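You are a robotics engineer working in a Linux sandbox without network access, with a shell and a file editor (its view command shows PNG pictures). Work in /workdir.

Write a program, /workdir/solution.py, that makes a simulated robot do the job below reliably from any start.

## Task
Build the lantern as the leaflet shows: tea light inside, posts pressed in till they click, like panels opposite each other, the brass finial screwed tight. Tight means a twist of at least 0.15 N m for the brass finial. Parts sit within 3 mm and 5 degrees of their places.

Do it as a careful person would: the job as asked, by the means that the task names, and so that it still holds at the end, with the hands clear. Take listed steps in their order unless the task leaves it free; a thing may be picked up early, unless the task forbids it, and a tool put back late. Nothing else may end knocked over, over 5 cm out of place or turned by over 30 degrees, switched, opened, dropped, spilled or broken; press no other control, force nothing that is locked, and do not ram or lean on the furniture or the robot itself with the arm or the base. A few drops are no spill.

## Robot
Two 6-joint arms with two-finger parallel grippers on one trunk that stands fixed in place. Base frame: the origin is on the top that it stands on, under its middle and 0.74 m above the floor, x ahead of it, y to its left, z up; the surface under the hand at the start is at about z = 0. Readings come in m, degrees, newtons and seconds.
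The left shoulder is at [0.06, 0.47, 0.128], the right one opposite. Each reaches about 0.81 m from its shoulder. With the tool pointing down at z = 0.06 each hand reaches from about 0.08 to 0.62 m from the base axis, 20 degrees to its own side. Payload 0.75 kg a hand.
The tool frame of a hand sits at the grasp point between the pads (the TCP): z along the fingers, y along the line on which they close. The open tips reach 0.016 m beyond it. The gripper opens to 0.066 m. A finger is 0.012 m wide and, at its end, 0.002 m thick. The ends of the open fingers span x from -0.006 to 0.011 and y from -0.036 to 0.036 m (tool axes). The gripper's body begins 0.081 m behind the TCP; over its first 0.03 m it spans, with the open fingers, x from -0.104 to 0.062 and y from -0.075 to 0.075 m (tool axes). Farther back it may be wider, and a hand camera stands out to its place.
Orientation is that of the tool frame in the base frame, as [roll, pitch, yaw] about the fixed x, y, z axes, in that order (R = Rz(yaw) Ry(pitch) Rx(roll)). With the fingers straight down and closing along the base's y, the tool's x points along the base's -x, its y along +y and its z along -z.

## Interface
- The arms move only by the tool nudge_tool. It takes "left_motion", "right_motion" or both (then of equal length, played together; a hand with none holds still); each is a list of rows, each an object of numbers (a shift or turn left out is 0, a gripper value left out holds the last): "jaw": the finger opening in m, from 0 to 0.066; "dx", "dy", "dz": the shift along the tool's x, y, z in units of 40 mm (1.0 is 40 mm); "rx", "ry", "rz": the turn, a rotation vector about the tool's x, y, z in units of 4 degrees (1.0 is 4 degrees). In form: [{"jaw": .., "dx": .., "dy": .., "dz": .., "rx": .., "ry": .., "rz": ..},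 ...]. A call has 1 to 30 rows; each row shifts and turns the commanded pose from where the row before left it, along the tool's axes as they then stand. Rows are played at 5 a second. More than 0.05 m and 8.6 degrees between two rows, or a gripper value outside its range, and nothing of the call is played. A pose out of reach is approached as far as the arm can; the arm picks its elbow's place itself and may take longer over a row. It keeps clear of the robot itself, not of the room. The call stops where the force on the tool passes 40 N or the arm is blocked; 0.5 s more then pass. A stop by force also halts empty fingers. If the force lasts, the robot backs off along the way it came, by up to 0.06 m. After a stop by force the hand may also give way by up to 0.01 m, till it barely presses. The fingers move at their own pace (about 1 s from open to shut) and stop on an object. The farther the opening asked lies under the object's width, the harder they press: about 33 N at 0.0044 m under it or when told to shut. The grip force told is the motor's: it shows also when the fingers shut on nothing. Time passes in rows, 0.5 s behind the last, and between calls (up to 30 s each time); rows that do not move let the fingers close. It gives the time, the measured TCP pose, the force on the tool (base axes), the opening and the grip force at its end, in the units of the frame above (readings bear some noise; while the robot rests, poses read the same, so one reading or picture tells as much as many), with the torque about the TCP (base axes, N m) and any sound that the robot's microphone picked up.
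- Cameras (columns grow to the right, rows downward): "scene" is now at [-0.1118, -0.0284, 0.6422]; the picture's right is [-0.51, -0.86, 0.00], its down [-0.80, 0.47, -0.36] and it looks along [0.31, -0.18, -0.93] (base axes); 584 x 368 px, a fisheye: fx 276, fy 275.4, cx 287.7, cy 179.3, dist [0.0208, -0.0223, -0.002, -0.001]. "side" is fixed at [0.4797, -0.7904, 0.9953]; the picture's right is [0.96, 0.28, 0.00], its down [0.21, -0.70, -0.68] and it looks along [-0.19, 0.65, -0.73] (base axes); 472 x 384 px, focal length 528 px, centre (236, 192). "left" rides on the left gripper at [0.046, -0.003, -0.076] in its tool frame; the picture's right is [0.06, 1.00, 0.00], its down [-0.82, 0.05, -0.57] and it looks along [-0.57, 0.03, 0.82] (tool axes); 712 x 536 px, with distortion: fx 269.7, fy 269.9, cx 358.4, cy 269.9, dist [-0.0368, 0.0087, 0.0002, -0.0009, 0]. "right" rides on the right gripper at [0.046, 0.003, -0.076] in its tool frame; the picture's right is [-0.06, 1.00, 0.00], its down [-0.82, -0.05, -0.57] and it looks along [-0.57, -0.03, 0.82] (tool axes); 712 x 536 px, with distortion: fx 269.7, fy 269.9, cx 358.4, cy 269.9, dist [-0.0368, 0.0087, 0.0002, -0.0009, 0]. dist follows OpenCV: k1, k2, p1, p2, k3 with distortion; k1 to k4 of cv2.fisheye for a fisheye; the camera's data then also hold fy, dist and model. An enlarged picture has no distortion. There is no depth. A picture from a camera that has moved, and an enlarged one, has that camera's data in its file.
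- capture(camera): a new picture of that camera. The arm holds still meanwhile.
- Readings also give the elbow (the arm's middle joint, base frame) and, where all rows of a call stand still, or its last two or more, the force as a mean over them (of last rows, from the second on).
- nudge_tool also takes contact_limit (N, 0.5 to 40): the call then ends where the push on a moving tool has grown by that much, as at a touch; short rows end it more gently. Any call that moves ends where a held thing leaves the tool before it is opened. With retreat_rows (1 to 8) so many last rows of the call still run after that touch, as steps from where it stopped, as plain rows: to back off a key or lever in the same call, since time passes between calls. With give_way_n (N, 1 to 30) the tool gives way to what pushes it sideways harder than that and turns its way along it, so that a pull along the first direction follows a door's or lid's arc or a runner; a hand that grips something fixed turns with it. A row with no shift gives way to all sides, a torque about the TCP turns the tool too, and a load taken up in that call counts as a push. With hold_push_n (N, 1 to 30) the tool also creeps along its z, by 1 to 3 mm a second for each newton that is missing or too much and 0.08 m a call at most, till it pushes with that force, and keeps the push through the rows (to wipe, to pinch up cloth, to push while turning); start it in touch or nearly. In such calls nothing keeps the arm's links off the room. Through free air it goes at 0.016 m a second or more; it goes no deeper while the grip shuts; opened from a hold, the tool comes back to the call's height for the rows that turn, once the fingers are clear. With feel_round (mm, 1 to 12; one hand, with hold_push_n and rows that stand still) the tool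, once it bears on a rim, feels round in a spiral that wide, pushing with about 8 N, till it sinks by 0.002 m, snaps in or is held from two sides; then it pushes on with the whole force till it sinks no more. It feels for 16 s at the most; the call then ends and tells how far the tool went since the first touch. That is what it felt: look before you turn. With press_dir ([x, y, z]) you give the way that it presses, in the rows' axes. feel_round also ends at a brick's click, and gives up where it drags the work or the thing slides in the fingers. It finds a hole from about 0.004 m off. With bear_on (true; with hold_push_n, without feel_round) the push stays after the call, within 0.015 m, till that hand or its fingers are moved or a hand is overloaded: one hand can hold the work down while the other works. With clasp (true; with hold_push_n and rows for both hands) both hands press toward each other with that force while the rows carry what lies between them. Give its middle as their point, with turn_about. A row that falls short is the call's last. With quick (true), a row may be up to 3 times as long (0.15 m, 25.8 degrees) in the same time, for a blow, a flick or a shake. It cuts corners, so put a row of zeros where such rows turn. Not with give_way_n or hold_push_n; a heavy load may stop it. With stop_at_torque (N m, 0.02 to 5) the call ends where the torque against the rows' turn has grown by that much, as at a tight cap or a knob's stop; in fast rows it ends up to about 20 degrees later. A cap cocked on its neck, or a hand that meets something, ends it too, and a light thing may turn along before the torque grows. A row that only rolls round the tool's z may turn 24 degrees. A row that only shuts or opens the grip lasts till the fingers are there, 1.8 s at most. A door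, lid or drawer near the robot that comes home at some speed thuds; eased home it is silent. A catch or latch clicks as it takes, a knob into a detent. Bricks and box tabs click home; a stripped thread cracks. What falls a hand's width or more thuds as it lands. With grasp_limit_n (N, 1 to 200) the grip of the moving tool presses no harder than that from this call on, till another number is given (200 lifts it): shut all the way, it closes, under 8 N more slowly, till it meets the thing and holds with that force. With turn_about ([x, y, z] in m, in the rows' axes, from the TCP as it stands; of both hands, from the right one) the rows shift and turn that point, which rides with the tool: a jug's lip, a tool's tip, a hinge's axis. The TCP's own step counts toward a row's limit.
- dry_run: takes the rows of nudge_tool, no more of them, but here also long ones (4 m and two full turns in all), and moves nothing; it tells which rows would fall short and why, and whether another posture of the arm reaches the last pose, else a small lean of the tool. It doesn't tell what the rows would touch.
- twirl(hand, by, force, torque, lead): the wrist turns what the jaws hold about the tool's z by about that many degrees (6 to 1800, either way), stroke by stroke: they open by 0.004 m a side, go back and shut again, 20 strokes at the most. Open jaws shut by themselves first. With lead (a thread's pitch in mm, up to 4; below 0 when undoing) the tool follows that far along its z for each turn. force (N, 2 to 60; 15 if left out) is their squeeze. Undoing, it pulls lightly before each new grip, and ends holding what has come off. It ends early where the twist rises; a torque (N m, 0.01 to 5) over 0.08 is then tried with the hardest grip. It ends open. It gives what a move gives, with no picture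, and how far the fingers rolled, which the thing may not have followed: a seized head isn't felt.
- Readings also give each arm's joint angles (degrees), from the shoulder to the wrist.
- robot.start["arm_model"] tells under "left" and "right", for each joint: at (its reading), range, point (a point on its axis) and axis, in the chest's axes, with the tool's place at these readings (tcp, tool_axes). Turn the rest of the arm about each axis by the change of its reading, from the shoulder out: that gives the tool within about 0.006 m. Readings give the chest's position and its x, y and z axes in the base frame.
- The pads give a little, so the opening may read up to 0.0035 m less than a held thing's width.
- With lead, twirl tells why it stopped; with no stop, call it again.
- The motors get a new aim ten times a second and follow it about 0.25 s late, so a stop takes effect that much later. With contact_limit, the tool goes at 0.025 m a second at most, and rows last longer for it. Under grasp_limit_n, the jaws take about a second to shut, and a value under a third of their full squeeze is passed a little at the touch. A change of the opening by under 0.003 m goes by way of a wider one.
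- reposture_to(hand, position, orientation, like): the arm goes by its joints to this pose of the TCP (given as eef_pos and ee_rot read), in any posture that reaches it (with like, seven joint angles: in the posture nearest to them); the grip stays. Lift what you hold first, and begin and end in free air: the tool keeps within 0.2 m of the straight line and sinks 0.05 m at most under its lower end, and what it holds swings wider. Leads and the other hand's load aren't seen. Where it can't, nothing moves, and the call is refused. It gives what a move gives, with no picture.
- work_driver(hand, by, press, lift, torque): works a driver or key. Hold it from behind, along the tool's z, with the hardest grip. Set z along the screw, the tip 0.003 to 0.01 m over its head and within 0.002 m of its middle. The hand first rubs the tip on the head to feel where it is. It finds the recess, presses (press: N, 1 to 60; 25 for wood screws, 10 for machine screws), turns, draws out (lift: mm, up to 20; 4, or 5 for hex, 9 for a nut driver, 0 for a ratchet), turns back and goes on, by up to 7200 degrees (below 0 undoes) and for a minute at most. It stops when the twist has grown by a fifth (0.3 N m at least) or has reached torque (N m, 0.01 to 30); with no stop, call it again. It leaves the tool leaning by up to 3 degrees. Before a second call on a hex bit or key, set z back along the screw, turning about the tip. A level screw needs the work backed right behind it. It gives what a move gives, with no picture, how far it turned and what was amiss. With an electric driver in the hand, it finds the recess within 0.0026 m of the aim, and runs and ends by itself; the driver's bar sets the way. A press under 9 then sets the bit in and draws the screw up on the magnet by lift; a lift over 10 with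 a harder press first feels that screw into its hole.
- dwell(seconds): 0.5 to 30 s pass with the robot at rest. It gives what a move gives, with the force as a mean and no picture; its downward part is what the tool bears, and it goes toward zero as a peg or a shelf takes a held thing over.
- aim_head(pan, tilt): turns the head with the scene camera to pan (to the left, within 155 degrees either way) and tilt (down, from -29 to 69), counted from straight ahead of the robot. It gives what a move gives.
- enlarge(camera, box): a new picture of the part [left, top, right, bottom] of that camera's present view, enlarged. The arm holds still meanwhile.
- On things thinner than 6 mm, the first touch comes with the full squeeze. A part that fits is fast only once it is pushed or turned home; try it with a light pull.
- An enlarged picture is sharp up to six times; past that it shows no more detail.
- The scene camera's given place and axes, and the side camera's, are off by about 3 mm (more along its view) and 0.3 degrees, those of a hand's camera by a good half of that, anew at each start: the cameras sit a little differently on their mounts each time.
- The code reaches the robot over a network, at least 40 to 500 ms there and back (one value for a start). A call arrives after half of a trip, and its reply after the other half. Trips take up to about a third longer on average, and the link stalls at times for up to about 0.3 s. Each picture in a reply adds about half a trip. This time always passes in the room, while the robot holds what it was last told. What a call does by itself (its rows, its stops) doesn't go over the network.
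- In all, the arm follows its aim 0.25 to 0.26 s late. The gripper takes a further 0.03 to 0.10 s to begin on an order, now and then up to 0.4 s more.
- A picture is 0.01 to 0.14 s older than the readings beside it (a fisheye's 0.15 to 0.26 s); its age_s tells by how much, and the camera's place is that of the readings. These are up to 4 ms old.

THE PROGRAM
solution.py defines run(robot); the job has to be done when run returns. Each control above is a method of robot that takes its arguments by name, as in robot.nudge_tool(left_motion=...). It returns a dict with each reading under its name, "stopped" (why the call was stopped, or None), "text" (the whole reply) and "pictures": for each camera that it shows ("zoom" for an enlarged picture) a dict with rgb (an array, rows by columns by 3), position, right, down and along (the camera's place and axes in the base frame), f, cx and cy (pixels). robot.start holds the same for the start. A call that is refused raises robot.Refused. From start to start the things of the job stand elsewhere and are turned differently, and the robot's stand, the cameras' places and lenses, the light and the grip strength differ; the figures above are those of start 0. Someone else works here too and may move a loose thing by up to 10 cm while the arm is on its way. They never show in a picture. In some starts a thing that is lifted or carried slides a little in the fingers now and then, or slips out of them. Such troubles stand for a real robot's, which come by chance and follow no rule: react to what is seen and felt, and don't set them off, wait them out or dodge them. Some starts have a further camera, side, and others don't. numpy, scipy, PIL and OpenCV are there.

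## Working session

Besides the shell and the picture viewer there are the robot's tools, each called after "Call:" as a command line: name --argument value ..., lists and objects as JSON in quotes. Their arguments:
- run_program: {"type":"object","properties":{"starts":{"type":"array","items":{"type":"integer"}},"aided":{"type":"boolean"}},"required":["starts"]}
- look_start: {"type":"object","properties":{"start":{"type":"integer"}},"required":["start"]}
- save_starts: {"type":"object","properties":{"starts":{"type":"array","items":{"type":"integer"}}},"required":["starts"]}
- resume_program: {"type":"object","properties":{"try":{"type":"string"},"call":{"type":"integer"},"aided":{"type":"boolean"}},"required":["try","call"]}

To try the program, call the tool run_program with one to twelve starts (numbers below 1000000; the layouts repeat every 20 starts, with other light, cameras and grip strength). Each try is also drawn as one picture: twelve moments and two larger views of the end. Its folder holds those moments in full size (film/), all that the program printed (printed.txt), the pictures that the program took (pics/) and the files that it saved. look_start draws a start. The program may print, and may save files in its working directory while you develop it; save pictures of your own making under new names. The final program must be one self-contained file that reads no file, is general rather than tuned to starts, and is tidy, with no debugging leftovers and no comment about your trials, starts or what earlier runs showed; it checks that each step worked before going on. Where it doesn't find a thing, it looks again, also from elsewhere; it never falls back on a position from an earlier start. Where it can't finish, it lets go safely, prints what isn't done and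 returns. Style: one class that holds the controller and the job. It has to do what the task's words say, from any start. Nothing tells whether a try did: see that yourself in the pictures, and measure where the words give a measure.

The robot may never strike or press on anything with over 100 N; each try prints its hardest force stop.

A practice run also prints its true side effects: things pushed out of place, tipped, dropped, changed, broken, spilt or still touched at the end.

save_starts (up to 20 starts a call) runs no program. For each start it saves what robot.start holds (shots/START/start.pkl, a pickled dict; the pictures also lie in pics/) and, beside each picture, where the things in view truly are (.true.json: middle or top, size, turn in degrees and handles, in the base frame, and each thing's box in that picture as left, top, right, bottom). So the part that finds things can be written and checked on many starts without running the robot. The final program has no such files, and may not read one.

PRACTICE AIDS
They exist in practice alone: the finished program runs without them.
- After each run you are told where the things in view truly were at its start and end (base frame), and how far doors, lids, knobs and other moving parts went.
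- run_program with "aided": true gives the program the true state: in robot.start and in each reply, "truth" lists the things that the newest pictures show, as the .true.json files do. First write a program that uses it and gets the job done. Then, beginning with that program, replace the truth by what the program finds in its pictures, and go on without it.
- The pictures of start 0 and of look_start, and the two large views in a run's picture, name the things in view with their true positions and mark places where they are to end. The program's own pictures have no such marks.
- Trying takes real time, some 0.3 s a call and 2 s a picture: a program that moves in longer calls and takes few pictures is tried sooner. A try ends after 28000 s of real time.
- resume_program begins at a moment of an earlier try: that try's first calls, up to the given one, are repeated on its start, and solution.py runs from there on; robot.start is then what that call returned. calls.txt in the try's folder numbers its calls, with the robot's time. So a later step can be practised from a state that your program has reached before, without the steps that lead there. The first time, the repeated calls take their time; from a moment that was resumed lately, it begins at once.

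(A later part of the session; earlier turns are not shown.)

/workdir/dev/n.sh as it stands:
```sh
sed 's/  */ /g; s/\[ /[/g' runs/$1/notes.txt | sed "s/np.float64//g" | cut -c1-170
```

```bash
cd /workdir; sh dev/n.sh 032_start302 | grep -n "PLAN\|MISHAP\|checkpoint" | head -60; echo; sh dev/n.sh 032_start302 | awk '/checkpoint 5/,/checkpoint 3/' | cut -c1-200 | head -70
```

```text
16:[22 52s] PLAN finial left [110.3 53.9 28.2 179.8 -0.1 142.3] 0.3
31:[42 112s] PLAN tea light left [167.1 -166.4 41.2 -180. 42. 106.5] 2.6
45:[59 149s] checkpoint 12
50:[60 149s] PLAN post 3 left [-53.8 226.1 92.8 -179.8 30. -179.5] 1.4
73:[87 204s] checkpoint 11
78:[88 204s] PLAN post 4 left [-52.1 170.9 74.8 179.9 20.1 -179.8] 0.3
97:[109 246s] checkpoint 10
102:[110 246s] PLAN post 1 left [5.1 228.2 74.7 -179.9 20.1 90.3] 0.4
125:[135 296s] checkpoint 9
130:[136 296s] PLAN post 2 left [3. 170.9 74.8 -180. 20.1 -179.7] 0.3
151:[157 339s] checkpoint 8
156:[158 339s] PLAN panel 1 left [-58. -203.2 96.8 179.2 19.8 90. ] 0.9
178:[182 395s] checkpoint 7
183:[183 395s] PLAN panel 3 left [45.9 -201.6 104.9 179.3 30. 89.5] 1.8
205:[206 446s] checkpoint 6
210:[207 446s] PLAN panel 2 left [-6. -201.6 104.9 179.2 29.8 89.8] 1.3
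228:[228 492s] checkpoint 5
233:[229 492s] PLAN panel 4 right [98.2 -209.1 104.8 -179.3 30.1 -89.5] 2.0
260:[256 557s] MISHAP the right arm was stopped: stopped in row 24 (right hand): the force on the tool passed its limit at 40 N (the readings are from after the stop); the co
281:[274 590s] checkpoint 4
286:[275 590s] PLAN roof left [121. 223.1 38. -179.8 14.7 -176.9] 0.0

[228 492s] checkpoint 5
[229 492s] fit roof [122.1 222.7 9.4 -0.2 0.3 3.1] d [-0.2 -0.3 -0. -0. 0. 0.1] 0.4 0.99 435 
[229 492s] fit copper step [129.6 -5.7 9. -0.1 0.1 57.4] d [0. 0. 0. 0. 0. 0.] 0.0 0.5 0 **
[229 492s] fit black step [176.7 78.8 9.1 -0. 0.4 41.2] d [-0.1 0.2 -0. -0. -0. -0. ] 0.61 0.5 12 **
[229 492s] fit finial [-156.5 -160.3 -0.1 -0.2 0. -61.6] d [0.4 -0.3 0. 0. 0. -0. ] 0.36 0.93 173 
[229 492s] PLAN panel 4 right [98.2 -209.1 104.8 -179.3 30.1 -89.5] 2.0
[232 504s] fit panel 4 [99.9 -205.3 9. -1.7 0. 91. ] d [0.7 0. 0. -0.1 -1.2 0.8] 0.34 1.0 113 
[234 509s] near [-0.6 1.3 0.9] [0.1 -1. 2.6]
[235 511s] near [-0.7 0.7 -1.2] [-0.1 -1.2 2.4]
[236 512s] gripped [-0.9 0.5 -1.8 -0.2 -1.2 2.4] 0.0021
[240 521s] fit panel 4 [-54.4 -5.8 168.4 -1.9 -1.4 91. ] d [0. 1. -0.5 -0.1 0.1 0.2] 0.46 1.0 241 
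[240 521s] fit base [0.2 0.3 9.3 0. -0.1 -0.1] d [-0.4 -0.1 -0. -0. -0. 0.1] 0.25 1.0 1494 
[241 525s] near [-5.2 -7.6 2.7] [0.6 -1.1 1.1]
[242 526s] near [-3.7 -9.5 6.7] [0.6 -0.9 0.9]
[243 528s] near [-3.1 -12.2 5.2] [0.1 -0.9 0.9]
[244 530s] near [-3.5 -13.5 1.7] [-0.6 -0.8 1.1]
[245 532s] HEARD snap
[245 532s] TRY sunburst panel 0.114 [-4. -13.3 117.5 -0.6 -0.8 1.2] [-2.5 -9.8 114.2 0.1 -0.4 1.2] [4.4, 13.5, 10.3] blocked
[246 534s] near [-3.5 -11.9 -2.5] [-0.8 -0.2 1.2]
[247 536s] near [-5.2 -15.7 -5. ] [-2. -0.2 1.3]
[248 538s] near [-5.3 -12.6 -11.6] [-2.1 0.1 1.4]
[249 540s] HEARD pop
[249 540s] near [-4.4 -13.2 -11. ] [-2.2 0.3 1.4]
[250 542s] HEARD snap
[250 542s] TRY sunburst panel 0.114 [-4.9 -13. 104.8 -2.2 0.2 1.5] [-4.5 -11.9 104.1 -1.7 0.1 1.3] [6.1, 14.8, 11.0] IN
[251 544s] near [-5.2 -10.3 -4.3] [-1.5 -0.4 1.4]
[252 546s] near [-5.1 -10.1 -4.3] [-1.2 -0.2 1.3]
[253 548s] near [-4.6 -11.6 -4.1] [-1.4 0.1 1.3]
[254 550s] near [-4.3 -11.9 -4.2] [-1.3 0.1 1.1]
[255 551s] TRY sunburst panel 0.106 [-4.8 -11.7 103.6 -1.3 0.1 1.2] [-4.6 -9.6 103.3 -0.4 -0.1 1.1] [3.6, 12.6, 11.2] IN
[256 557s] STOP nudge_tool stopped in row 24 (right hand): the force on the tool passed its limit at 40 N (the readings are from after the stop); the commanded pose is no
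[256 557s] HEARD pop, pop
[256 557s] MISHAP the right arm was stopped: stopped in row 24 (right hand): the force on the tool passed its limit at 40 N (the readings are from after the stop); the co
[260 561s] fit panel 4 [-38.3 -9.4 148.1 0.1 3.6 88.6] d [-0.3 -3.1 1.8 -1.7 -0.2 0.8] 0.22 1.0 232 **
[260 561s] fit panel 4 [-36.7 -9.1 149.6 -0.1 0.3 86.6] d [1.2 -2.9 3.3 1.6 -0.5 -1.2] 0.23 1.0 225 **
[260 561s] fit panel 4 [-36.9 -13.6 159.5 -0.4 3.4 86.7] d [1.1 -7.4 13.3 -1.5 -0.6 -1.1] 0.26 1.0 200 
[260 561s] fit base [0.5 0. 9.3 0. -0. 0.5] d [0.3 -0.3 0. -0. 0. 0.5] 0.21 1.0 1623 **
[260 561s] fit base [0.5 0. 9.3 0. -0. 0.5] d [0.3 -0.3 0. -0. 0. 0.5] 0.21 1.0 1623 **
[261 566s] near [5.1 -3. -13.2] [-1.6 0.9 -1.3]
[262 568s] near [-0.1 -0.4 -7.7] [-1.1 0.6 -0.1]
[263 570s] near [-1. 0.5 -5.3] [-0.7 0.5 -0.1]
[264 572s] near [-0.4 0.3 -2.4] [-0.1 0.2 -0.2]
[265 574s] TRY sunburst panel 0.114 [-1. 0.5 113.4 -0.1 0.1 -0.1] [0.3 0.1 109.2 -0.1 0.1 -0.2] [8.1, 21.3, 6.5] IN
[266 576s] near [0. 1. -0.3] [-0.1 -0.2 0. ]
[267 578s] near [0.8 -0.2 0.1] [0.1 0. -0. ]
[268 579s] TRY sunburst panel 0.106 [0.3 -0. 107.9 0.1 -0. 0.1] [0.2 -0.5 102.1 0.1 -0. -0.1] [8.0, 18.3, 4.3] IN
[269 586s] down [0. 4.8 14.1 1.7 -0.5 -0. ] [1.3, 4.5, 6.1]
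[274 590s] fit base [0.6 -0.2 9.3 0. -0.1 0.7] d [0.5 -0.5 0. 0. 0. 0.8] 0.15 1.0 1425 **
[274 590s] fit base [0.6 -0.2 9.3 0. -0.1 0.7] d [0.4 -0.5 0. 0. -0. 0.8] 0.15 1.0 1424 **
[274 590s] fit panel 4 [-49. 0.3 28.9 -2.4 0.6 93.6] d [-1.2 -0. -2.3 -0.5 -2.3 3.7] 0.34 1.0 115 
[274 590s] fit panel 4 [-49.1 0.7 37. -2.4 0.6 93.7] d [-1.3 0.3 0.8 -0.5 -2.4 3.8] 0.27 1.0 138 
[274 590s] fit panel 4 [-47.5 -1.3 136.8 -0.4 -0.7 85.9] d [0.3 -1.7 -0.4 0.6 -0.4 -4. ] 0.16 1.0 188 **
[274 590s] SEATED panel 4 [-1.2 -0. -2.3 -0.5 -2.3 3.7] True
[274 590s] checkpoint 4
[275 590s] fit roof [122. 222.7 9.4 -0.2 0.3 3.1] d [-0.2 -0.3 -0. -0. 0. 0.1] 0.41 1.0 475 
[275 590s] fit copper step [129.6 -5.7 9. -0.1 0.1 57.4] d [0. 0. 0. 0. 0. 0.] 0.0 0.5 0 **
[275 590s] fit black step [176.9 78.5 9.2 -0. 0.4 41.2] d [0.1 -0. 0. -0. 0. -0. ] 0.42 0.82 50 
[275 590s] fit finial [-156.6 -160.2 -0.1 -0.2 0. -61.6] d [0.4 -0.2 0. 0. 0. -0. ] 0.31 0.93 173 
[275 590s] PLAN roof left [121. 223.1 38. -179.8 14.7 -176.9] 0.0
[278 604s] fit roof [122.3 223.1 8.9 -0.2 0.2 3. ] d [0. 0.1 -0.6 0. -0.1 0. ] 0.33 0.96 292 
[280 609s] near [0. -0.6 -0.5] [-0. -0.1 0.2]
[281 610s] gripped [-0.1 0.1 -1. 0.1 -0. 0.3] 0.0556
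[286 622s] fit roof [0.9 6.9 157.1 0.7 0.5 -90.2] d [-0. 0.4 0.1 0. -0. -0.4] 0.3 0.78 573 
[286 622s] fit roof [0.9 6.9 157.1 0.7 0.5 -90.2] d [-0. 0.4 0.1 0. -0. -0.4] 0.3 0.78 573 
[286 622s] fit roof [0.9 7. 157.1 0.7 0.5 -90.2] d [-0. 0.5 0.1 0. -0. -0.4] 0.3 0.78 573 
[286 622s] fit base [0.4 1.7 9.3 0. -0.1 -0.2] d [0.3 1.4 0. -0. 0. -0.1] 0.12 1.0 802 **
[286 622s] fit base [-4.3 1.5 9.3 0. -0.1 7.7] d [-4.5 1.2 -0. 0. -0. 7.7] 0.13 1.0 565 **
[287 628s] near [1.5 -0.6 4.5] [-0.1 -0.6 -0.1]
[288 630s] near [0.1 -0.8 2. ] [-0.3 -0.2 -0.2]
[289 632s] near [1. 0.1 1.1] [-0. -0.2 -0. ]
```

```bash
cd /workdir; sh dev/n.sh 032_start307 | grep -v "near\|  move\| move " | awk '/checkpoint 6/,0' | cut -c1-200 | head -150
```

```text
[203 398s] checkpoint 6
[204 398s] fit roof [122.2 222.9 9.5 -0. 0.4 3.1] d [-0.1 -0.2 -0. 0. -0. 0. ] 0.41 0.97 476 
[204 398s] fit copper step [-113.7 -102. 5.9 -5.2 -12.4 23.3] d [0.2 0.1 -0. 0. -0. 0. ] 0.41 0.99 151 
[204 398s] fit black step [-80.2 102.8 9.2 0.2 -0.6 38.1] d [-0. 0. -0. 0. 0. -0.] 0.46 0.99 154 
[204 398s] fit finial [-122.1 -161.2 16.2 178.5 64.6 2.5] d [-0. -0. -0. -0. 0. 0.] 0.29 0.94 160 
[204 398s] PLAN panel 2 right [-6. -207.3 96.8 -179.6 20.1 -89.2] 1.5
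[206 407s] fit panel 2 [-5. -205.1 9. -1. -0. 91.6] d [0.5 -0. 0. -0. -0.6 0.9] 0.3 1.0 141 
[209 412s] gripped [0.5 1. -0.2 0.1 -0.3 0.3] 0.002
[213 420s] fit panel 2 [48.3 -2.1 158.8 -0.3 0.5 88.5] d [-0.1 -0.5 0.7 -0.2 0.3 -0.2] 0.44 1.0 275 
[213 420s] fit base [0.8 0. 9.2 0.1 -0.1 -0.3] d [0. -0. 0. 0. -0.1 0.1] 0.27 1.0 1672 
[218 431s] TRY sunburst panel 0.114 [-0. 0.9 114.6 0.1 0.1 0. ] [-0.2 -0.2 107.7 -0. 0.3 -0.1] [13.5, 17.4, 6.1] IN
[223 439s] TRY sunburst panel 0.106 [1.1 -0.9 105.9 -0.2 -0.2 -0.1] [-0.9 -0.5 100.9 0.1 0.3 -0.3] [12.7, 17.2, 6.1] IN
[224 446s] down [0.4 0.3 6.4 0.8 -0.2 0. ] [-0.3, 1.3, 4.6]
[229 450s] fit base [0.7 -0. 9.2 0.1 -0.1 -0.4] d [-0.1 -0.1 0. 0. -0. -0.1] 0.25 1.0 2109 
[229 450s] fit panel 2 [48.6 0. 32.7 -0.2 -0.7 90.2] d [-0. 0.4 1.4 0.6 -0.1 0.5] 0.38 1.0 139 
[229 450s] fit panel 2 [48.6 -0.1 33. -0.3 -0.6 90.2] d [-0.1 0.2 -3.3 0.5 -0.1 0.5] 0.38 1.0 141 
[229 450s] fit panel 2 [47.7 -2. 137.2 0.2 -0.7 89.8] d [-1. -1.6 -0.1 0.6 0.3 0.2] 0.29 1.0 203 
[229 450s] SEATED panel 2 [-0. 0.4 1.4 0.6 -0.1 0.5] True
[229 450s] checkpoint 5
[230 450s] fit roof [122.2 222.9 9.5 -0. 0.4 3.1] d [-0.1 -0.2 -0. 0. -0. 0. ] 0.41 0.97 476 
[230 450s] fit copper step [-113.9 -101.9 5.9 -5.2 -12.4 23.3] d [0.1 0.2 -0. 0. -0. -0. ] 0.39 0.89 151 
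[230 450s] fit black step [-80.3 102.8 9.2 0.2 -0.6 38.1] d [-0.1 0.1 -0. 0. 0. -0. ] 0.46 0.99 154 
[230 450s] fit finial [-122.1 -161.2 16.3 178.5 64.6 2.4] d [-0. -0.1 -0. -0. 0. -0. ] 0.32 0.94 160 
[230 450s] PLAN panel 4 right [98.2 -205.9 84.1 -179.6 10.1 -89.8] 0.4
[232 456s] fit panel 4 [99.9 -204.9 9. -1.5 0.1 90.3] d [1.2 0.3 0. -0.2 -1.1 0.1] 0.25 1.0 140 
[236 463s] gripped [0.6 -0.1 -0.2 0.1 -0.3 -0. ] 0.002
[240 472s] fit panel 4 [-46.9 -1.7 157.5 -0.7 0. 89.3] d [0. -0.1 0.9 -0.1 0.1 -0.4] 0.38 1.0 232 
[240 472s] fit base [0.4 -0.2 9.2 0.1 -0.2 -0.5] d [-0.3 -0.2 0. -0. -0. -0.1] 0.26 1.0 2003 
[245 482s] TRY sunburst panel 0.114 [-1.3 1.8 113.8 0.2 -0.1 -0. ] [-0. -1. 104.2 -0.4 0.2 -0.1] [6.1, 12.1, 1.9] IN
[249 490s] TRY sunburst panel 0.106 [-0.8 0.5 108.2 -0.2 -0.1 0.2] [0. 0.2 97.5 -0.3 0. -0.1] [6.2, 16.2, 4.6] IN
[250 496s] down [0.1 0. 1.6 0.5 -0.1 0. ] [0.0, 0.3, 3.2]
[255 500s] fit base [0.7 -0.1 9.2 0. -0.2 -0.3] d [0.2 0.1 -0. -0. -0. 0.1] 0.26 1.0 1635 
[255 500s] fit panel 4 [-47.7 0.2 31.7 -0. -0.2 90. ] d [-0.2 -0. 0.6 0.1 0.1 0.3] 0.38 1.0 111 
[255 500s] fit panel 4 [-46.5 0.2 37.8 -0.9 0.2 89.8] d [0.9 -0. 1.7 -0.2 -0.7 0.2] 0.42 1.0 113 
[255 500s] fit panel 4 [-47.2 0.9 138.2 -0.3 -0.3 88.5] d [0.2 0.7 1.1 0.2 -0.1 -1.1] 0.41 1.0 84 
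[255 500s] SEATED panel 4 [0.9 -0. 6.7 -0.2 -0.7 0.2] True
[258 514s] fit base [0.6 -0.1 9.2 0. -0.1 -0.3] d [-0.1 -0. 0. -0. 0. 0. ] 0.27 1.0 2185 
[258 514s] fit panel 4 [-45.9 0.2 32. -1. 0.1 89.9] d [1.5 -0. 0.9 -0.1 -0.9 0.2] 0.49 1.0 176 
[258 514s] fit panel 4 [-46. 0.4 37.1 -1.1 0.6 89.8] d [1.4 0.2 1. -0.6 -1. 0.1] 0.49 1.0 199 
[258 514s] fit panel 4 [-47.7 0.8 135.2 -2.7 -0.6 89.9] d [-0.2 0.6 -1.9 0.6 -2.6 0.2] 0.36 1.0 159 
[258 514s] SEATED panel 4 [1.4 0.2 6. -0.6 -1. 0.1] True
[258 514s] MISHAP the sunburst panel doesn't sit in its place
[259 514s] fit roof [122.1 222.9 9.5 -0. 0.4 3.1] d [-0.1 -0.2 -0. 0. 0. 0.1] 0.4 0.97 439 
[259 514s] fit copper step [-113.8 -102. 5.9 -5.2 -12.4 23.2] d [0.1 0.1 -0. 0. -0. -0.1] 0.38 0.45 151 
[259 514s] fit black step [-80.3 102.8 9.2 0.2 -0.6 38.1] d [-0.1 0.1 -0. -0. -0. -0.1] 0.44 0.98 154 
[259 514s] fit finial [-122.1 -161.3 16.3 178.5 64.6 2.5] d [-0.1 -0.1 -0. -0. 0. -0. ] 0.34 0.94 160 
[259 514s] PLAN panel 4 left [-47.5 1.7 112.3 178.9 10.6 89.6] 0.3
[261 524s] fit panel 4 [-45.5 0.4 37.1 -1.4 0.6 89.8] d [0.6 0. 0. -0. -0.3 -0. ] 0.47 1.0 74 
[264 529s] gripped [0. 0.5 -0.6 0.1 -0.1 0.2] 0.0016
[268 535s] fit panel 4 [-49.1 -2.1 155.4 -0.2 0.8 89.2] d [-0.6 -1.9 -5.3 -0.5 0.1 -0.2] 0.42 1.0 229 
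[268 535s] fit base [-1.2 1.9 9.2 0. -0.1 -1.7] d [-1.8 2. 0. 0. 0. -1.4] 0.22 1.0 1897 **
[268 535s] fit base [-1.3 1.9 9.2 0.1 -0.1 -1.6] d [-1.9 2. 0. 0. 0. -1.3] 0.22 1.0 1890 **
[273 546s] TRY sunburst panel 0.114 [-0.7 -0.1 114.9 0.1 -0. -0.1] [0. -0.4 110.5 0. -0. 0. ] [5.7, -15.8, 5.1] IN
[275 549s] TRY sunburst panel 0.106 [-0.9 -0.3 108. 0.2 -0.1 0. ] [1.4 -1.7 106.1 -0.7 -0.1 0. ] [5.6, -14.4, 7.2] blocked
[276 551s] HEARD snap
[277 552s] HEARD pop
[278 554s] TRY sunburst panel 0.106 [-0.3 -0. 107. -0.2 -0.1 0. ] [0.9 -1.6 106.3 -0.7 -0.2 0.1] [5.4, -13.4, 7.8] blocked
[279 555s] HEARD snap
[281 555s] fit panel 4 [-47.2 1.7 144. -0.2 -0.3 90.2] d [-0.3 0.4 0.1 0.6 0.1 0.4] 0.4 1.0 229 
[281 555s] fit base [-1.4 1.8 9.3 0.1 -0.1 -1.6] d [-2. 1.9 0. 0. 0. -1.2] 0.27 1.0 1920 
[283 560s] TRY sunburst panel 0.106 [-0.2 -0.8 106.9 0.2 0. 0.1] [-0.2 0.1 100.7 0.3 0.1 0.1] [6.8, -16.8, 4.5] IN
[284 566s] down [0.5 1. 4.5 -0.6 -0.1 0.3] [0.0, -1.4, 4.0]
[289 570s] fit base [-1. 1.8 9.3 0.1 -0.1 -1.7] d [0.4 -0. 0. -0. 0. -0.1] 0.29 1.0 1720 
[289 570s] fit panel 4 [-49.2 3.2 32.3 0. -0.1 88.2] d [-0.2 0. 1.1 0.1 0.1 -0.1] 0.42 1.0 119 
[289 570s] fit panel 4 [-46.4 3.1 33.8 -1.6 -1.4 88.2] d [2.6 -0. -2.4 1.3 -1.6 -0.1] 0.43 1.0 118 
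[289 570s] fit panel 4 [-49.5 1.4 137. -3. -1.8 88.6] d [-0.5 -1.8 -0.2 1.6 -3. 0.2] 0.42 1.0 99 
[289 570s] SEATED panel 4 [2.6 -0. 2.6 1.3 -1.6 -0.1] True
[289 570s] checkpoint 4
[290 570s] fit roof [122.2 223. 9.5 -0. 0.4 3.1] d [-0.1 -0.1 -0. 0. -0. 0.1] 0.45 1.0 229 
[290 570s] fit copper step [-113.8 -102.1 5.9 -5.2 -12.4 23.2] d [0.2 0. -0. 0. -0. -0.1] 0.39 0.56 151 
[290 570s] fit black step [-80.3 102.8 9.2 0.2 -0.6 38.1] d [-0.1 0. -0. -0. -0. -0. ] 0.46 0.99 154 
[290 570s] fit finial [-122.1 -161.3 16.3 178.5 64.6 2.5] d [-0.1 -0.1 0. -0. 0. 0. ] 0.33 0.94 160 
[290 570s] PLAN roof left [121.1 223.1 38.1 -180. 14.6 -177. ] 0.1
[292 581s] fit roof [122.3 223.1 9. -0.1 0.3 2.9] d [0.1 0. -0.5 -0.1 -0.1 -0.1] 0.32 0.97 297 
[295 587s] gripped [0.4 0.5 -0.3 0.1 0.2 -0. ] 0.0552
[300 598s] fit roof [0.8 2.6 158.7 0.7 0. -91.4] d [-0.4 -0.8 0.1 -0.4 0.2 0.1] 0.35 0.84 497 
[300 598s] fit base [-1.5 2.1 9.3 0.1 -0.1 -1.5] d [-0.5 0.3 -0. -0. -0. 0.2] 0.28 1.0 486 
[302 603s] TRY roof 0.008 [-0. 0. 10.3 0.1 -0.4 -0.2] [-0.2 -1.2 8. -0.4 0. -0.1] [0.7, -3.1, 2.8] blocked
[306 610s] TRY roof 0.008 [-0.9 -0.4 11.3 0. -0.2 -0.3] [-0.5 0.6 4.5 0. 0.3 0. ] [3.0, -5.9, 3.7] IN
[307 612s] down [0.1 0.1 0.8 -0.1 0.2 0.1] [1.1, -3.3, 3.0]
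[309 613s] HEARD pop
[312 616s] fit base [-1.2 1.9 9.3 0.1 -0.1 -1.3] d [0.4 -0.2 -0. 0. 0. 0.2] 0.26 1.0 698 
[312 616s] fit roof [-1.6 1.3 137.3 0.7 0.1 -1.5] d [-0.2 -0.3 -0. 0.6 0.2 -0.2] 0.36 0.86 738 
[312 616s] fit roof [-1.6 1.3 137.3 0.7 0.1 -1.5] d [-0.2 -0.3 -5. 0.6 0.2 -0.2] 0.36 0.86 738 
[312 616s] fit roof [-1.7 1.4 137.7 1. 0.2 -1.4] d [-0.4 -0.3 -7.6 0.9 0.3 -0.1] 0.35 0.85 738 
[312 616s] SEATED roof [-0.2 -0.3 -0. 0.6 0.2 -0.2] True
[312 616s] checkpoint 3
[313 616s] fit copper step [-113.8 -102. 5.9 -5.2 -12.4 23.2] d [0.1 0.1 -0. 0. -0. -0. ] 0.38 0.45 151 
[313 616s] fit black step [-80.3 102.8 9.2 0.2 -0.6 38.1] d [-0.1 0.1 -0. -0. 0. -0.1] 0.44 0.99 154 
[313 616s] fit finial [-122.1 -161.3 16.3 178.5 64.6 2.5] d [-0.1 -0.1 -0. -0. 0. -0. ] 0.34 0.94 160 
[313 616s] PLAN copper step right [-119.9 -102.7 25.5 -174.3 27.3 -155.2] 0.8
[316 632s] fit copper step [-114.3 -102.1 5.8 -4.9 -12. 22.9] d [-0.3 0. -0. 0.1 0.4 -0.3] 0.4 0.7 127 
[319 637s] gripped [0.6 0. 1.2 0.2 -0.1 -0.2] 0.0409
[324 648s] fit copper step [-4.8 0.1 205.2 -6.5 -5.6 89.9] d [-0. -0.1 0.1 -1.3 -0.4 -0.1] 0.33 0.96 215 
[324 648s] fit roof [-1.5 1.5 137.4 0.1 -0.1 -1.5] d [-0.2 -0.2 0.1 0. 0. -0.2] 0.35 1.0 478 
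[338 669s] fit roof [-1.6 0.6 137.1 0.1 -0.1 -1.5] d [-0.1 -0.9 -0.3 -0. 0. -0.1] 0.32 1.0 712 
[338 669s] fit copper step [-2.4 0.1 159.2 1.1 -0. -1.5] d [-0.8 -0.5 0.1 1. 0. 0.1] 0.39 0.97 198 
[338 669s] fit copper step [-2.3 -0.1 159.6 0.4 -0.5 -1.6] d [-0.7 -0.7 -4.4 0.3 -0.4 -0.1] 0.37 0.97 223 
[338 669s] fit copper step [0.3 -0.9 174.9 -0.3 -0.6 -2.3] d [1.9 -1.5 -7.1 -0.4 -0.6 -0.8] 0.24 0.8 231 
[338 669s] SEATED copper step [-0.8 -0.5 0.1 1. 0. 0.1] True
[338 669s] checkpoint 2
[339 669s] fit black step [-80.2 102.8 9.2 0.2 -0.6 38.1] d [-0. 0. -0. 0. 0. -0.] 0.46 0.99 154 
[339 669s] fit finial [-122.1 -161.2 16.2 178.5 64.6 2.4] d [-0. -0.1 -0. -0. 0. -0. ] 0.28 0.95 160 
[339 669s] PLAN black step left [-81.8 104.5 30.1 179.3 21.8 127.9] 2.0
[342 682s] fit black step [-80.4 102.7 9.3 0.4 -0.4 38.6] d [-0.2 -0. 0.1 0. 0.2 0.4] 0.55 0.92 128 
[345 688s] gripped [1.2 -0.2 -0. 0.1 -0.3 0.4] 0.0267
[349 698s] fit black step [-2.1 1.5 204.4 7.2 -6.5 -2.3] d [-0.6 -0.3 0. 0.8 -0.2 0.1] 0.44 1.0 171 
[349 698s] fit roof [-2.1 0.3 136.9 0.1 -0.1 -1.7] d [-0.5 -0.3 -0.2 0. 0. -0.1] 0.36 1.0 515 
[362 716s] fit roof [-2.5 0.3 137. 0.1 -0.1 -1.3] d [-0.4 -0.1 0.1 0. -0. 0.3] 0.34 1.0 631 
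[362 716s] fit black step [-2.4 -0.8 172.1 -0.3 0.1 -1.7] d [0.2 -1. 1.1 -0.4 0.2 -0.4] 0.35 0.77 272 
[362 716s] fit black step [-2.3 -0.8 172.4 -0.4 -0. -1.8] d [0.2 -1. -3.5 -0.5 0. -0.4] 0.35 0.76 272 
[362 716s] fit black step [-1.1 -0.8 184. 0.5 -0.1 -1. ] d [1.4 -1. 2. 0.4 -0.1 0.3] 0.21 0.74 247 **
[362 716s] SEATED black step [0.2 -1. 1.1 -0.4 0.2 -0.4] True
[362 716s] checkpoint 1
[363 716s] fit finial [-122.1 -161.3 16.3 178.5 64.6 2.5] d [-0.1 -0.2 0. -0. 0. -0. ] 0.34 0.95 160 
[363 716s] PLAN finial right [-137.5 -162.2 18.8 -180. 52. -175.9] 1.7
[367 735s] fit finial [-122.8 -161.3 16.5 178.5 64.5 2.2] d [-0.7 -0.1 0.2 0. -0.1 -0.3] 0.24 0.99 151 
[370 740s] gripped [0.7 -0.6 0.5 0.2 -0. -0.3] 0.023
[374 749s] fit finial [-181.9 -94. 26.6 -0.1 22.5 -89.5] d [0.3 1.7 1.6 0.3 -0.4 -0. ] 0.27 0.97 258 
[374 749s] fit finial [-181.9 -94. 26.9 -0.1 22.4 -89.6] d [0.3 1.8 1.9 0.2 -0.4 -0.1] 0.27 0.97 256 
[374 749s] fit finial [-181.9 -93.9 26.9 -0.2 22.4 -89.6] d [0.3 1.8 1.9 0.2 -0.3 -0.1] 0.27 0.97 256 
[384 764s] fit finial [-179.2 -94. 4.2 0. 21.3 -90. ] d [0.8 3.4 -0. -0. -0. 0. ] 0.11 0.85 313 **
[384 764s] SEARCH finial 2 [-179.2 -92.3 0.2 0.1 -0.1 5.2] 0.26 0.98 331 True
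[385 764s] fit finial [-179.3 -92.4 0.2 0.1 -0.1 5.2] d [-0. -0.2 0. 0. 0. 0. ] 0.32 0.96 161 
[385 764s] PLAN finial left [-179.7 -93.2 19.2 179.9 -0.1 65.2] 1.6
[390 788s] fit finial [-179.3 -92.3 0.2 0.2 -0.1 5.7] d [-0.1 -0. 0. 0.1 0. 0.5] 0.31 0.94 158 
[393 794s] gripped [0.6 -0.4 -2. 0. -0.1 0.2] 0.0214
[397 800s] fit finial [-3.7 0.8 210.5 -0.8 -0.2 -1.4] d [-1. 0.1 -0.2 0.1 -0.2 0.1] 0.3 0.92 182 
[397 800s] fit roof [-2. 0.1 137.2 0.1 -0.1 -1.3] d [0.5 -0.1 0.2 0. 0. -0. ] 0.41 1.0 539 
[402 811s] TRY finial 0.011 [-2.1 0.8 12.4 0.2 -0. -0.1] [0.2 -0.2 8.5 -0.2 0.2 0.1] [8.5, -20.1, 5.7] IN
[407 817s] fit roof [-1.6 0.1 137. 0.2 -0.1 -1.5] d [0.4 0. -0.2 0. -0. -0.2] 0.46 1.0 238 
[413 827s] grip [-0.1 0.4 -3.2 0.2 0. 0. ] 0.0268
[415 829s] STOP nudge_tool stopped in row 4 (left hand): the torque grew by the amount asked; the commanded pose is now the measured one
[416 829s] turn 14 [0.7 1.7 15.8] 0.0269 [-2.7, 4.9, -0.1] [-0.14, -0.06, 0.19] [([313, 5, 207], 170), ([313, 5, 165], 176), ([314, 6, 20], -92)]
[418 831s] turn 24 [0.2 4.5 16. ] 0.0281 [-10.6, 17.4, -2.3] [-0.22, -0.22, 0.68] 
[419 831s] TIGHTEN 0.15 [0. 0.53] 0.265 [([312, 7, 207], 167), ([312, 8, 165], 173), ([313, 8, 20], -94)]
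[424 834s] fit roof [-2.7 2. 136.9 0.2 -0. -5.5] d [-1.2 1.8 -0. 0. 0. -4. ] 0.37 1.0 615 
[424 834s] fit finial [-3. 1.1 189.2 0.4 0.5 -4.4] d [-0.2 -0.7 6.3 0.3 0.5 1.2] 0.3 0.9 284 
[424 834s] fit finial [-3.1 1. 189.5 0.5 0.3 -4.5] d [-0.3 -0.8 1.5 0.3 0.3 1. ] 0.3 0.9 287 
[424 834s] fit finial [-3.2 1. 189.8 0.5 0.2 -4.8] d [-0.4 -0.8 -4.1 0.4 0.2 0.7] 0.3 0.9 287 
[424 834s] SEATED finial [-0.3 -0.8 6.5 0.3 0.3 1. ] True
[427 849s] fit roof [-2.7 2.1 136.6 0.2 -0. -5.5] d [0. 0.1 -0.3 0. -0. 0. ] 0.38 1.0 836 
[427 849s] fit finial [-3.1 1.1 189.3 0.5 0.4 -3.4] d [-0.3 -0.8 6.6 0.3 0.4 2.1] 0.28 0.91 400 
[427 849s] fit finial [-3.1 1.1 189.4 0.5 0.4 -3.4] d [-0.3 -0.8 1.8 0.4 0.4 2.1] 0.28 0.92 398 
[427 849s] fit finial [-3.1 1.1 189.6 0.6 0.4 -3.6] d [-0.4 -0.8 -4.1 0.4 0.4 1.9] 0.28 0.92 397 
[427 849s] SEATED finial [-0.3 -0.8 6.8 0.4 0.4 2.1] True
[427 849s] MISHAP the finial doesn't sit in its place
[429 849s] fit roof [-2.5 2. 136.7 0.2 -0. -5.6] d [0.2 -0.1 0.1 0. -0. -0.1] 0.34 1.0 354 
[429 849s] fit finial [-0.7 1.1 186.5 -0.2 1.2 -5.7] d [1.8 -0.7 3.7 -0.3 1.3 -0.1] 0.31 0.98 158 
[429 849s] fit finial [-2.4 1.2 188.8 -0.1 0.7 -5.8] d [0.1 -0.7 1.1 -0.2 0.8 -0.2] 0.33 0.98 158 
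```

```bash
cd /workdir; python3 - <<'E'
import pickle,numpy as np
L=pickle.load(open('runs/032_start302/log.pkl','rb'))
for e in L[229:270]:
    if e['name']!='nudge_tool': continue
    r=e['r']; t=r['text']
    print(e['n'],len(e['kw'].get('right_motion',[])),r['right_eef_pos'],r['right_ee_rot'],r['right_joint angles'],'aim',np.round(e['aim']['right'][:3,3],4),r['right_wrist_force'],(t.split('head pan, tilt')[1].split('\n',1)[1:] or [''])[0][:160].replace('\n',' '))
E
```

```text
230 0 [0.3036, -0.4598, 0.2687] [179.7, 2.6, -172.3] [2.0, -22.9, 0.0, 105.2, 0.5, 95.3, -5.7] aim [ 0.2813 -0.4525  0.2768] [-0.1, -0.9, 1.5] 
231 17 [0.4033, -0.1187, 0.1435] [-179.9, 29.9, -90.0] [36.2, 15.5, 0.0, 90.9, 28.1, 58.1, -65.6] aim [ 0.4076 -0.1201  0.1432] [-7.6, -6.7, -1.2] 
233 4 [0.4086, -0.1054, 0.1156] [-179.6, 29.9, -89.6] [37.3, 19.3, 0.0, 90.7, 29.0, 54.3, -66.9] aim [ 0.4085 -0.1099  0.11  ] [0.1, -0.4, 4.3] 
234 6 [0.4109, -0.1001, 0.1047] [-178.8, 29.7, -89.4] [37.9, 20.6, 0.0, 90.8, 28.8, 52.2, -67.0] aim [ 0.4099 -0.1054  0.0988] [1.6, -0.1, 3.7] 
235 6 [0.4107, -0.1007, 0.1027] [-178.5, 29.5, -89.4] [38.0, 20.6, 0.0, 91.2, 28.5, 51.7, -66.9] aim [ 0.4102 -0.1061  0.0984] [2.4, 0.8, 3.7] 
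236 1 [0.4105, -0.1009, 0.1021] [-178.6, 29.4, -89.5] [38.0, 20.6, 0.0, 91.2, 28.5, 51.7, -66.7] aim [ 0.4102 -0.1061  0.0984] [-1.1, -3.4, 2.7] 
237 7 [0.4096, -0.1019, 0.1278] [-177.8, 29.1, -86.8] [37.9, 19.1, 0.0, 88.4, 26.9, 56.3, -66.6] aim [ 0.4123 -0.1046  0.1395] [0.1, -0.4, -5.9] 
238 25 [0.2548, 0.0987, 0.2631] [-178.4, 32.7, -92.2] [68.2, 31.4, 0.0, 43.5, 9.2, 73.7, -19.3] aim [0.2694 0.1085 0.2542] [1.6, 1.4, 3.5] 
241 6 [0.2568, 0.0988, 0.2443] [-179.1, 31.8, -92.4] [67.8, 31.4, 0.0, 46.8, 9.9, 71.5, -20.2] aim [0.2776 0.1017 0.2496] [6.0, 16.6, 5.6] 
242 6 [0.2586, 0.097, 0.2483] [-179.3, 31.8, -92.7] [67.5, 31.4, 0.0, 46.1, 10.0, 72.3, -20.0] aim [0.2796 0.1013 0.2466] [2.5, 9.8, 5.2] 
243 6 [0.2592, 0.0951, 0.2468] [-179.3, 31.3, -92.7] [67.4, 31.4, 0.0, 46.1, 10.0, 72.8, -20.2] aim [0.2803 0.1014 0.2435] [-1.7, -2.5, -0.5] 
244 6 [0.2591, 0.095, 0.2434] [-179.4, 30.6, -92.6] [67.5, 31.8, 0.0, 45.9, 9.8, 73.4, -20.2] aim [0.2802 0.1018 0.2404] [-6.9, -13.1, -5.2] 
245 4 [0.2613, 0.0972, 0.24] [-179.9, 31.3, -92.8] [67.1, 32.0, 0.0, 46.6, 10.6, 72.1, -20.7] aim [0.2807 0.1019 0.2317] [4.4, 13.5, 10.3] heard: snap
246 6 [0.26, 0.0969, 0.2391] [-180.0, 30.4, -92.8] [67.3, 32.6, 0.0, 45.2, 10.3, 73.5, -20.3] aim [0.2801 0.1021 0.2374] [-2.1, -2.5, -2.0] 
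247 6 [0.2584, 0.0951, 0.2366] [-180.0, 29.2, -92.7] [67.5, 33.0, 0.0, 44.8, 9.9, 74.7, -20.1] aim [0.2798 0.102  0.2322] [-4.2, -7.1, -2.7] 
248 6 [0.2587, 0.0984, 0.23] [179.7, 29.1, -92.8] [67.5, 33.8, 0.0, 44.6, 10.1, 74.3, -20.2] aim [0.2799 0.102  0.2291] [5.8, 16.6, 9.0] 
249 6 [0.26, 0.098, 0.2306] [179.5, 29.0, -92.9] [67.3, 34.1, 0.0, 44.0, 10.2, 74.9, -20.2] aim [0.2806 0.1018 0.2291] [3.0, 10.2, 4.5] heard: pop
250 4 [0.2602, 0.0982, 0.2299] [179.6, 29.5, -93.0] [67.3, 33.5, 0.0, 45.2, 10.4, 73.7, -20.4] aim [0.281  0.1016 0.2233] [6.1, 14.8, 11.0] heard: snap
251 6 [0.258, 0.0997, 0.2293] [-179.8, 29.7, -92.5] [67.7, 33.3, 0.0, 45.8, 9.9, 72.9, -20.3] aim [0.2804 0.1018 0.2211] [4.7, 12.6, 9.9] 
252 6 [0.2584, 0.0993, 0.2293] [180.0, 30.0, -92.7] [67.6, 33.0, 0.0, 46.4, 10.2, 72.5, -20.4] aim [0.2816 0.1014 0.2212] [5.0, 15.6, 9.5] 
253 6 [0.2594, 0.0981, 0.2295] [179.7, 29.8, -92.9] [67.4, 33.0, 0.0, 46.3, 10.4, 72.8, -20.4] aim [0.2826 0.101  0.2212] [1.4, 11.6, 8.9] 
254 6 [0.2598, 0.0976, 0.2294] [179.6, 29.9, -93.1] [67.3, 32.8, 0.0, 46.7, 10.5, 72.5, -20.4] aim [0.2828 0.1009 0.2211] [0.1, 3.5, 5.8] 
255 4 [0.2596, 0.0982, 0.2291] [179.8, 30.8, -93.0] [67.3, 32.0, 0.0, 48.5, 10.8, 70.7, -20.7] aim [0.2832 0.1007 0.2153] [3.6, 12.6, 11.2] 
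256 27 [0.2512, 0.1199, 0.1997] [-177.9, 38.4, -90.0] [68.5, 29.8, 0.0, 60.6, 14.0, 53.4, -25.6] aim [0.2512 0.1199 0.1997] [-0.2, 0.5, -0.4] heard: pop, pop stops so far: 1, the hardest at 40 N stopped in row 24 (right hand): the force on the tool passed its limit at 40 N (the readings are from after
257 3 [0.2614, 0.1193, 0.1952] [-179.1, 36.3, -92.8] [67.8, 31.9, 0.0, 57.2, 12.6, 56.6, -22.9] aim [0.2708 0.1169 0.1875] [-7.3, -13.1, -2.5] stops so far: 1, the hardest at 40 N
258 8 [0.2749, 0.1043, 0.2408] [179.2, 29.3, -96.7] [66.6, 38.4, 0.0, 34.5, 9.0, 79.2, -16.4] aim [0.2779 0.1044 0.237 ] [-8.2, -18.9, -8.5] stops so far: 1, the hardest at 40 N
261 6 [0.2696, 0.1124, 0.215] [177.9, 31.0, -95.2] [66.6, 36.8, 0.0, 43.0, 11.9, 71.5, -19.7] aim [0.268  0.1111 0.2242] [8.5, 21.2, 5.4] stops so far: 1, the hardest at 40 N
262 6 [0.2639, 0.1143, 0.2206] [178.2, 31.5, -93.9] [67.1, 36.6, 0.0, 42.3, 12.1, 72.0, -20.3] aim [0.2646 0.1118 0.2288] [4.9, 14.2, 2.7] stops so far: 1, the hardest at 40 N
263 6 [0.2628, 0.1146, 0.223] [178.3, 31.9, -93.8] [67.2, 36.2, 0.0, 42.7, 12.2, 71.5, -20.4] aim [0.2644 0.1115 0.2319] [8.6, 21.7, 5.7] stops so far: 1, the hardest at 40 N
264 6 [0.263, 0.1135, 0.226] [178.6, 32.5, -93.7] [67.1, 35.3, 0.0, 43.9, 12.2, 70.6, -20.6] aim [0.2645 0.1106 0.2348] [8.6, 20.6, 5.4] stops so far: 1, the hardest at 40 N
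265 4 [0.2643, 0.113, 0.2218] [178.6, 32.5, -93.8] [67.0, 35.1, 0.0, 45.1, 12.3, 69.6, -20.9] aim [0.2652 0.1101 0.2303] [8.1, 21.3, 6.5] stops so far: 1, the hardest at 40 N
266 6 [0.2628, 0.1142, 0.2201] [179.1, 32.5, -93.2] [67.3, 35.1, 0.0, 45.5, 12.0, 69.2, -21.1] aim [0.2646 0.1104 0.2281] [8.2, 20.0, 5.0] stops so far: 1, the hardest at 40 N
267 6 [0.264, 0.1126, 0.2205] [178.8, 32.7, -93.4] [67.0, 34.6, 0.0, 46.2, 12.4, 68.9, -21.3] aim [0.2648 0.1097 0.2282] [7.4, 20.2, 5.2] stops so far: 1, the hardest at 40 N
268 4 [0.2639, 0.112, 0.2147] [178.8, 32.7, -93.5] [67.0, 34.2, 0.0, 48.1, 12.5, 67.4, -21.6] aim [0.2649 0.1097 0.2223] [8.0, 18.3, 4.3] stops so far: 1, the hardest at 40 N
269 27 [0.2628, 0.1144, 0.1268] [179.4, 34.2, -92.8] [67.1, 33.9, 0.0, 66.1, 15.6, 48.7, -27.3] aim [0.265  0.1097 0.111 ] [1.3, 4.5, 6.1] stops so far: 1, the hardest at 40 N
270 1 [0.2622, 0.113, 0.1245] [179.4, 33.8, -92.8] [67.1, 34.0, 0.0, 66.2, 15.6, 48.9, -27.4] aim [0.2614 0.114  0.1324] [0.9, -2.2, -2.7] stops so far: 1, the hardest at 40 N
```

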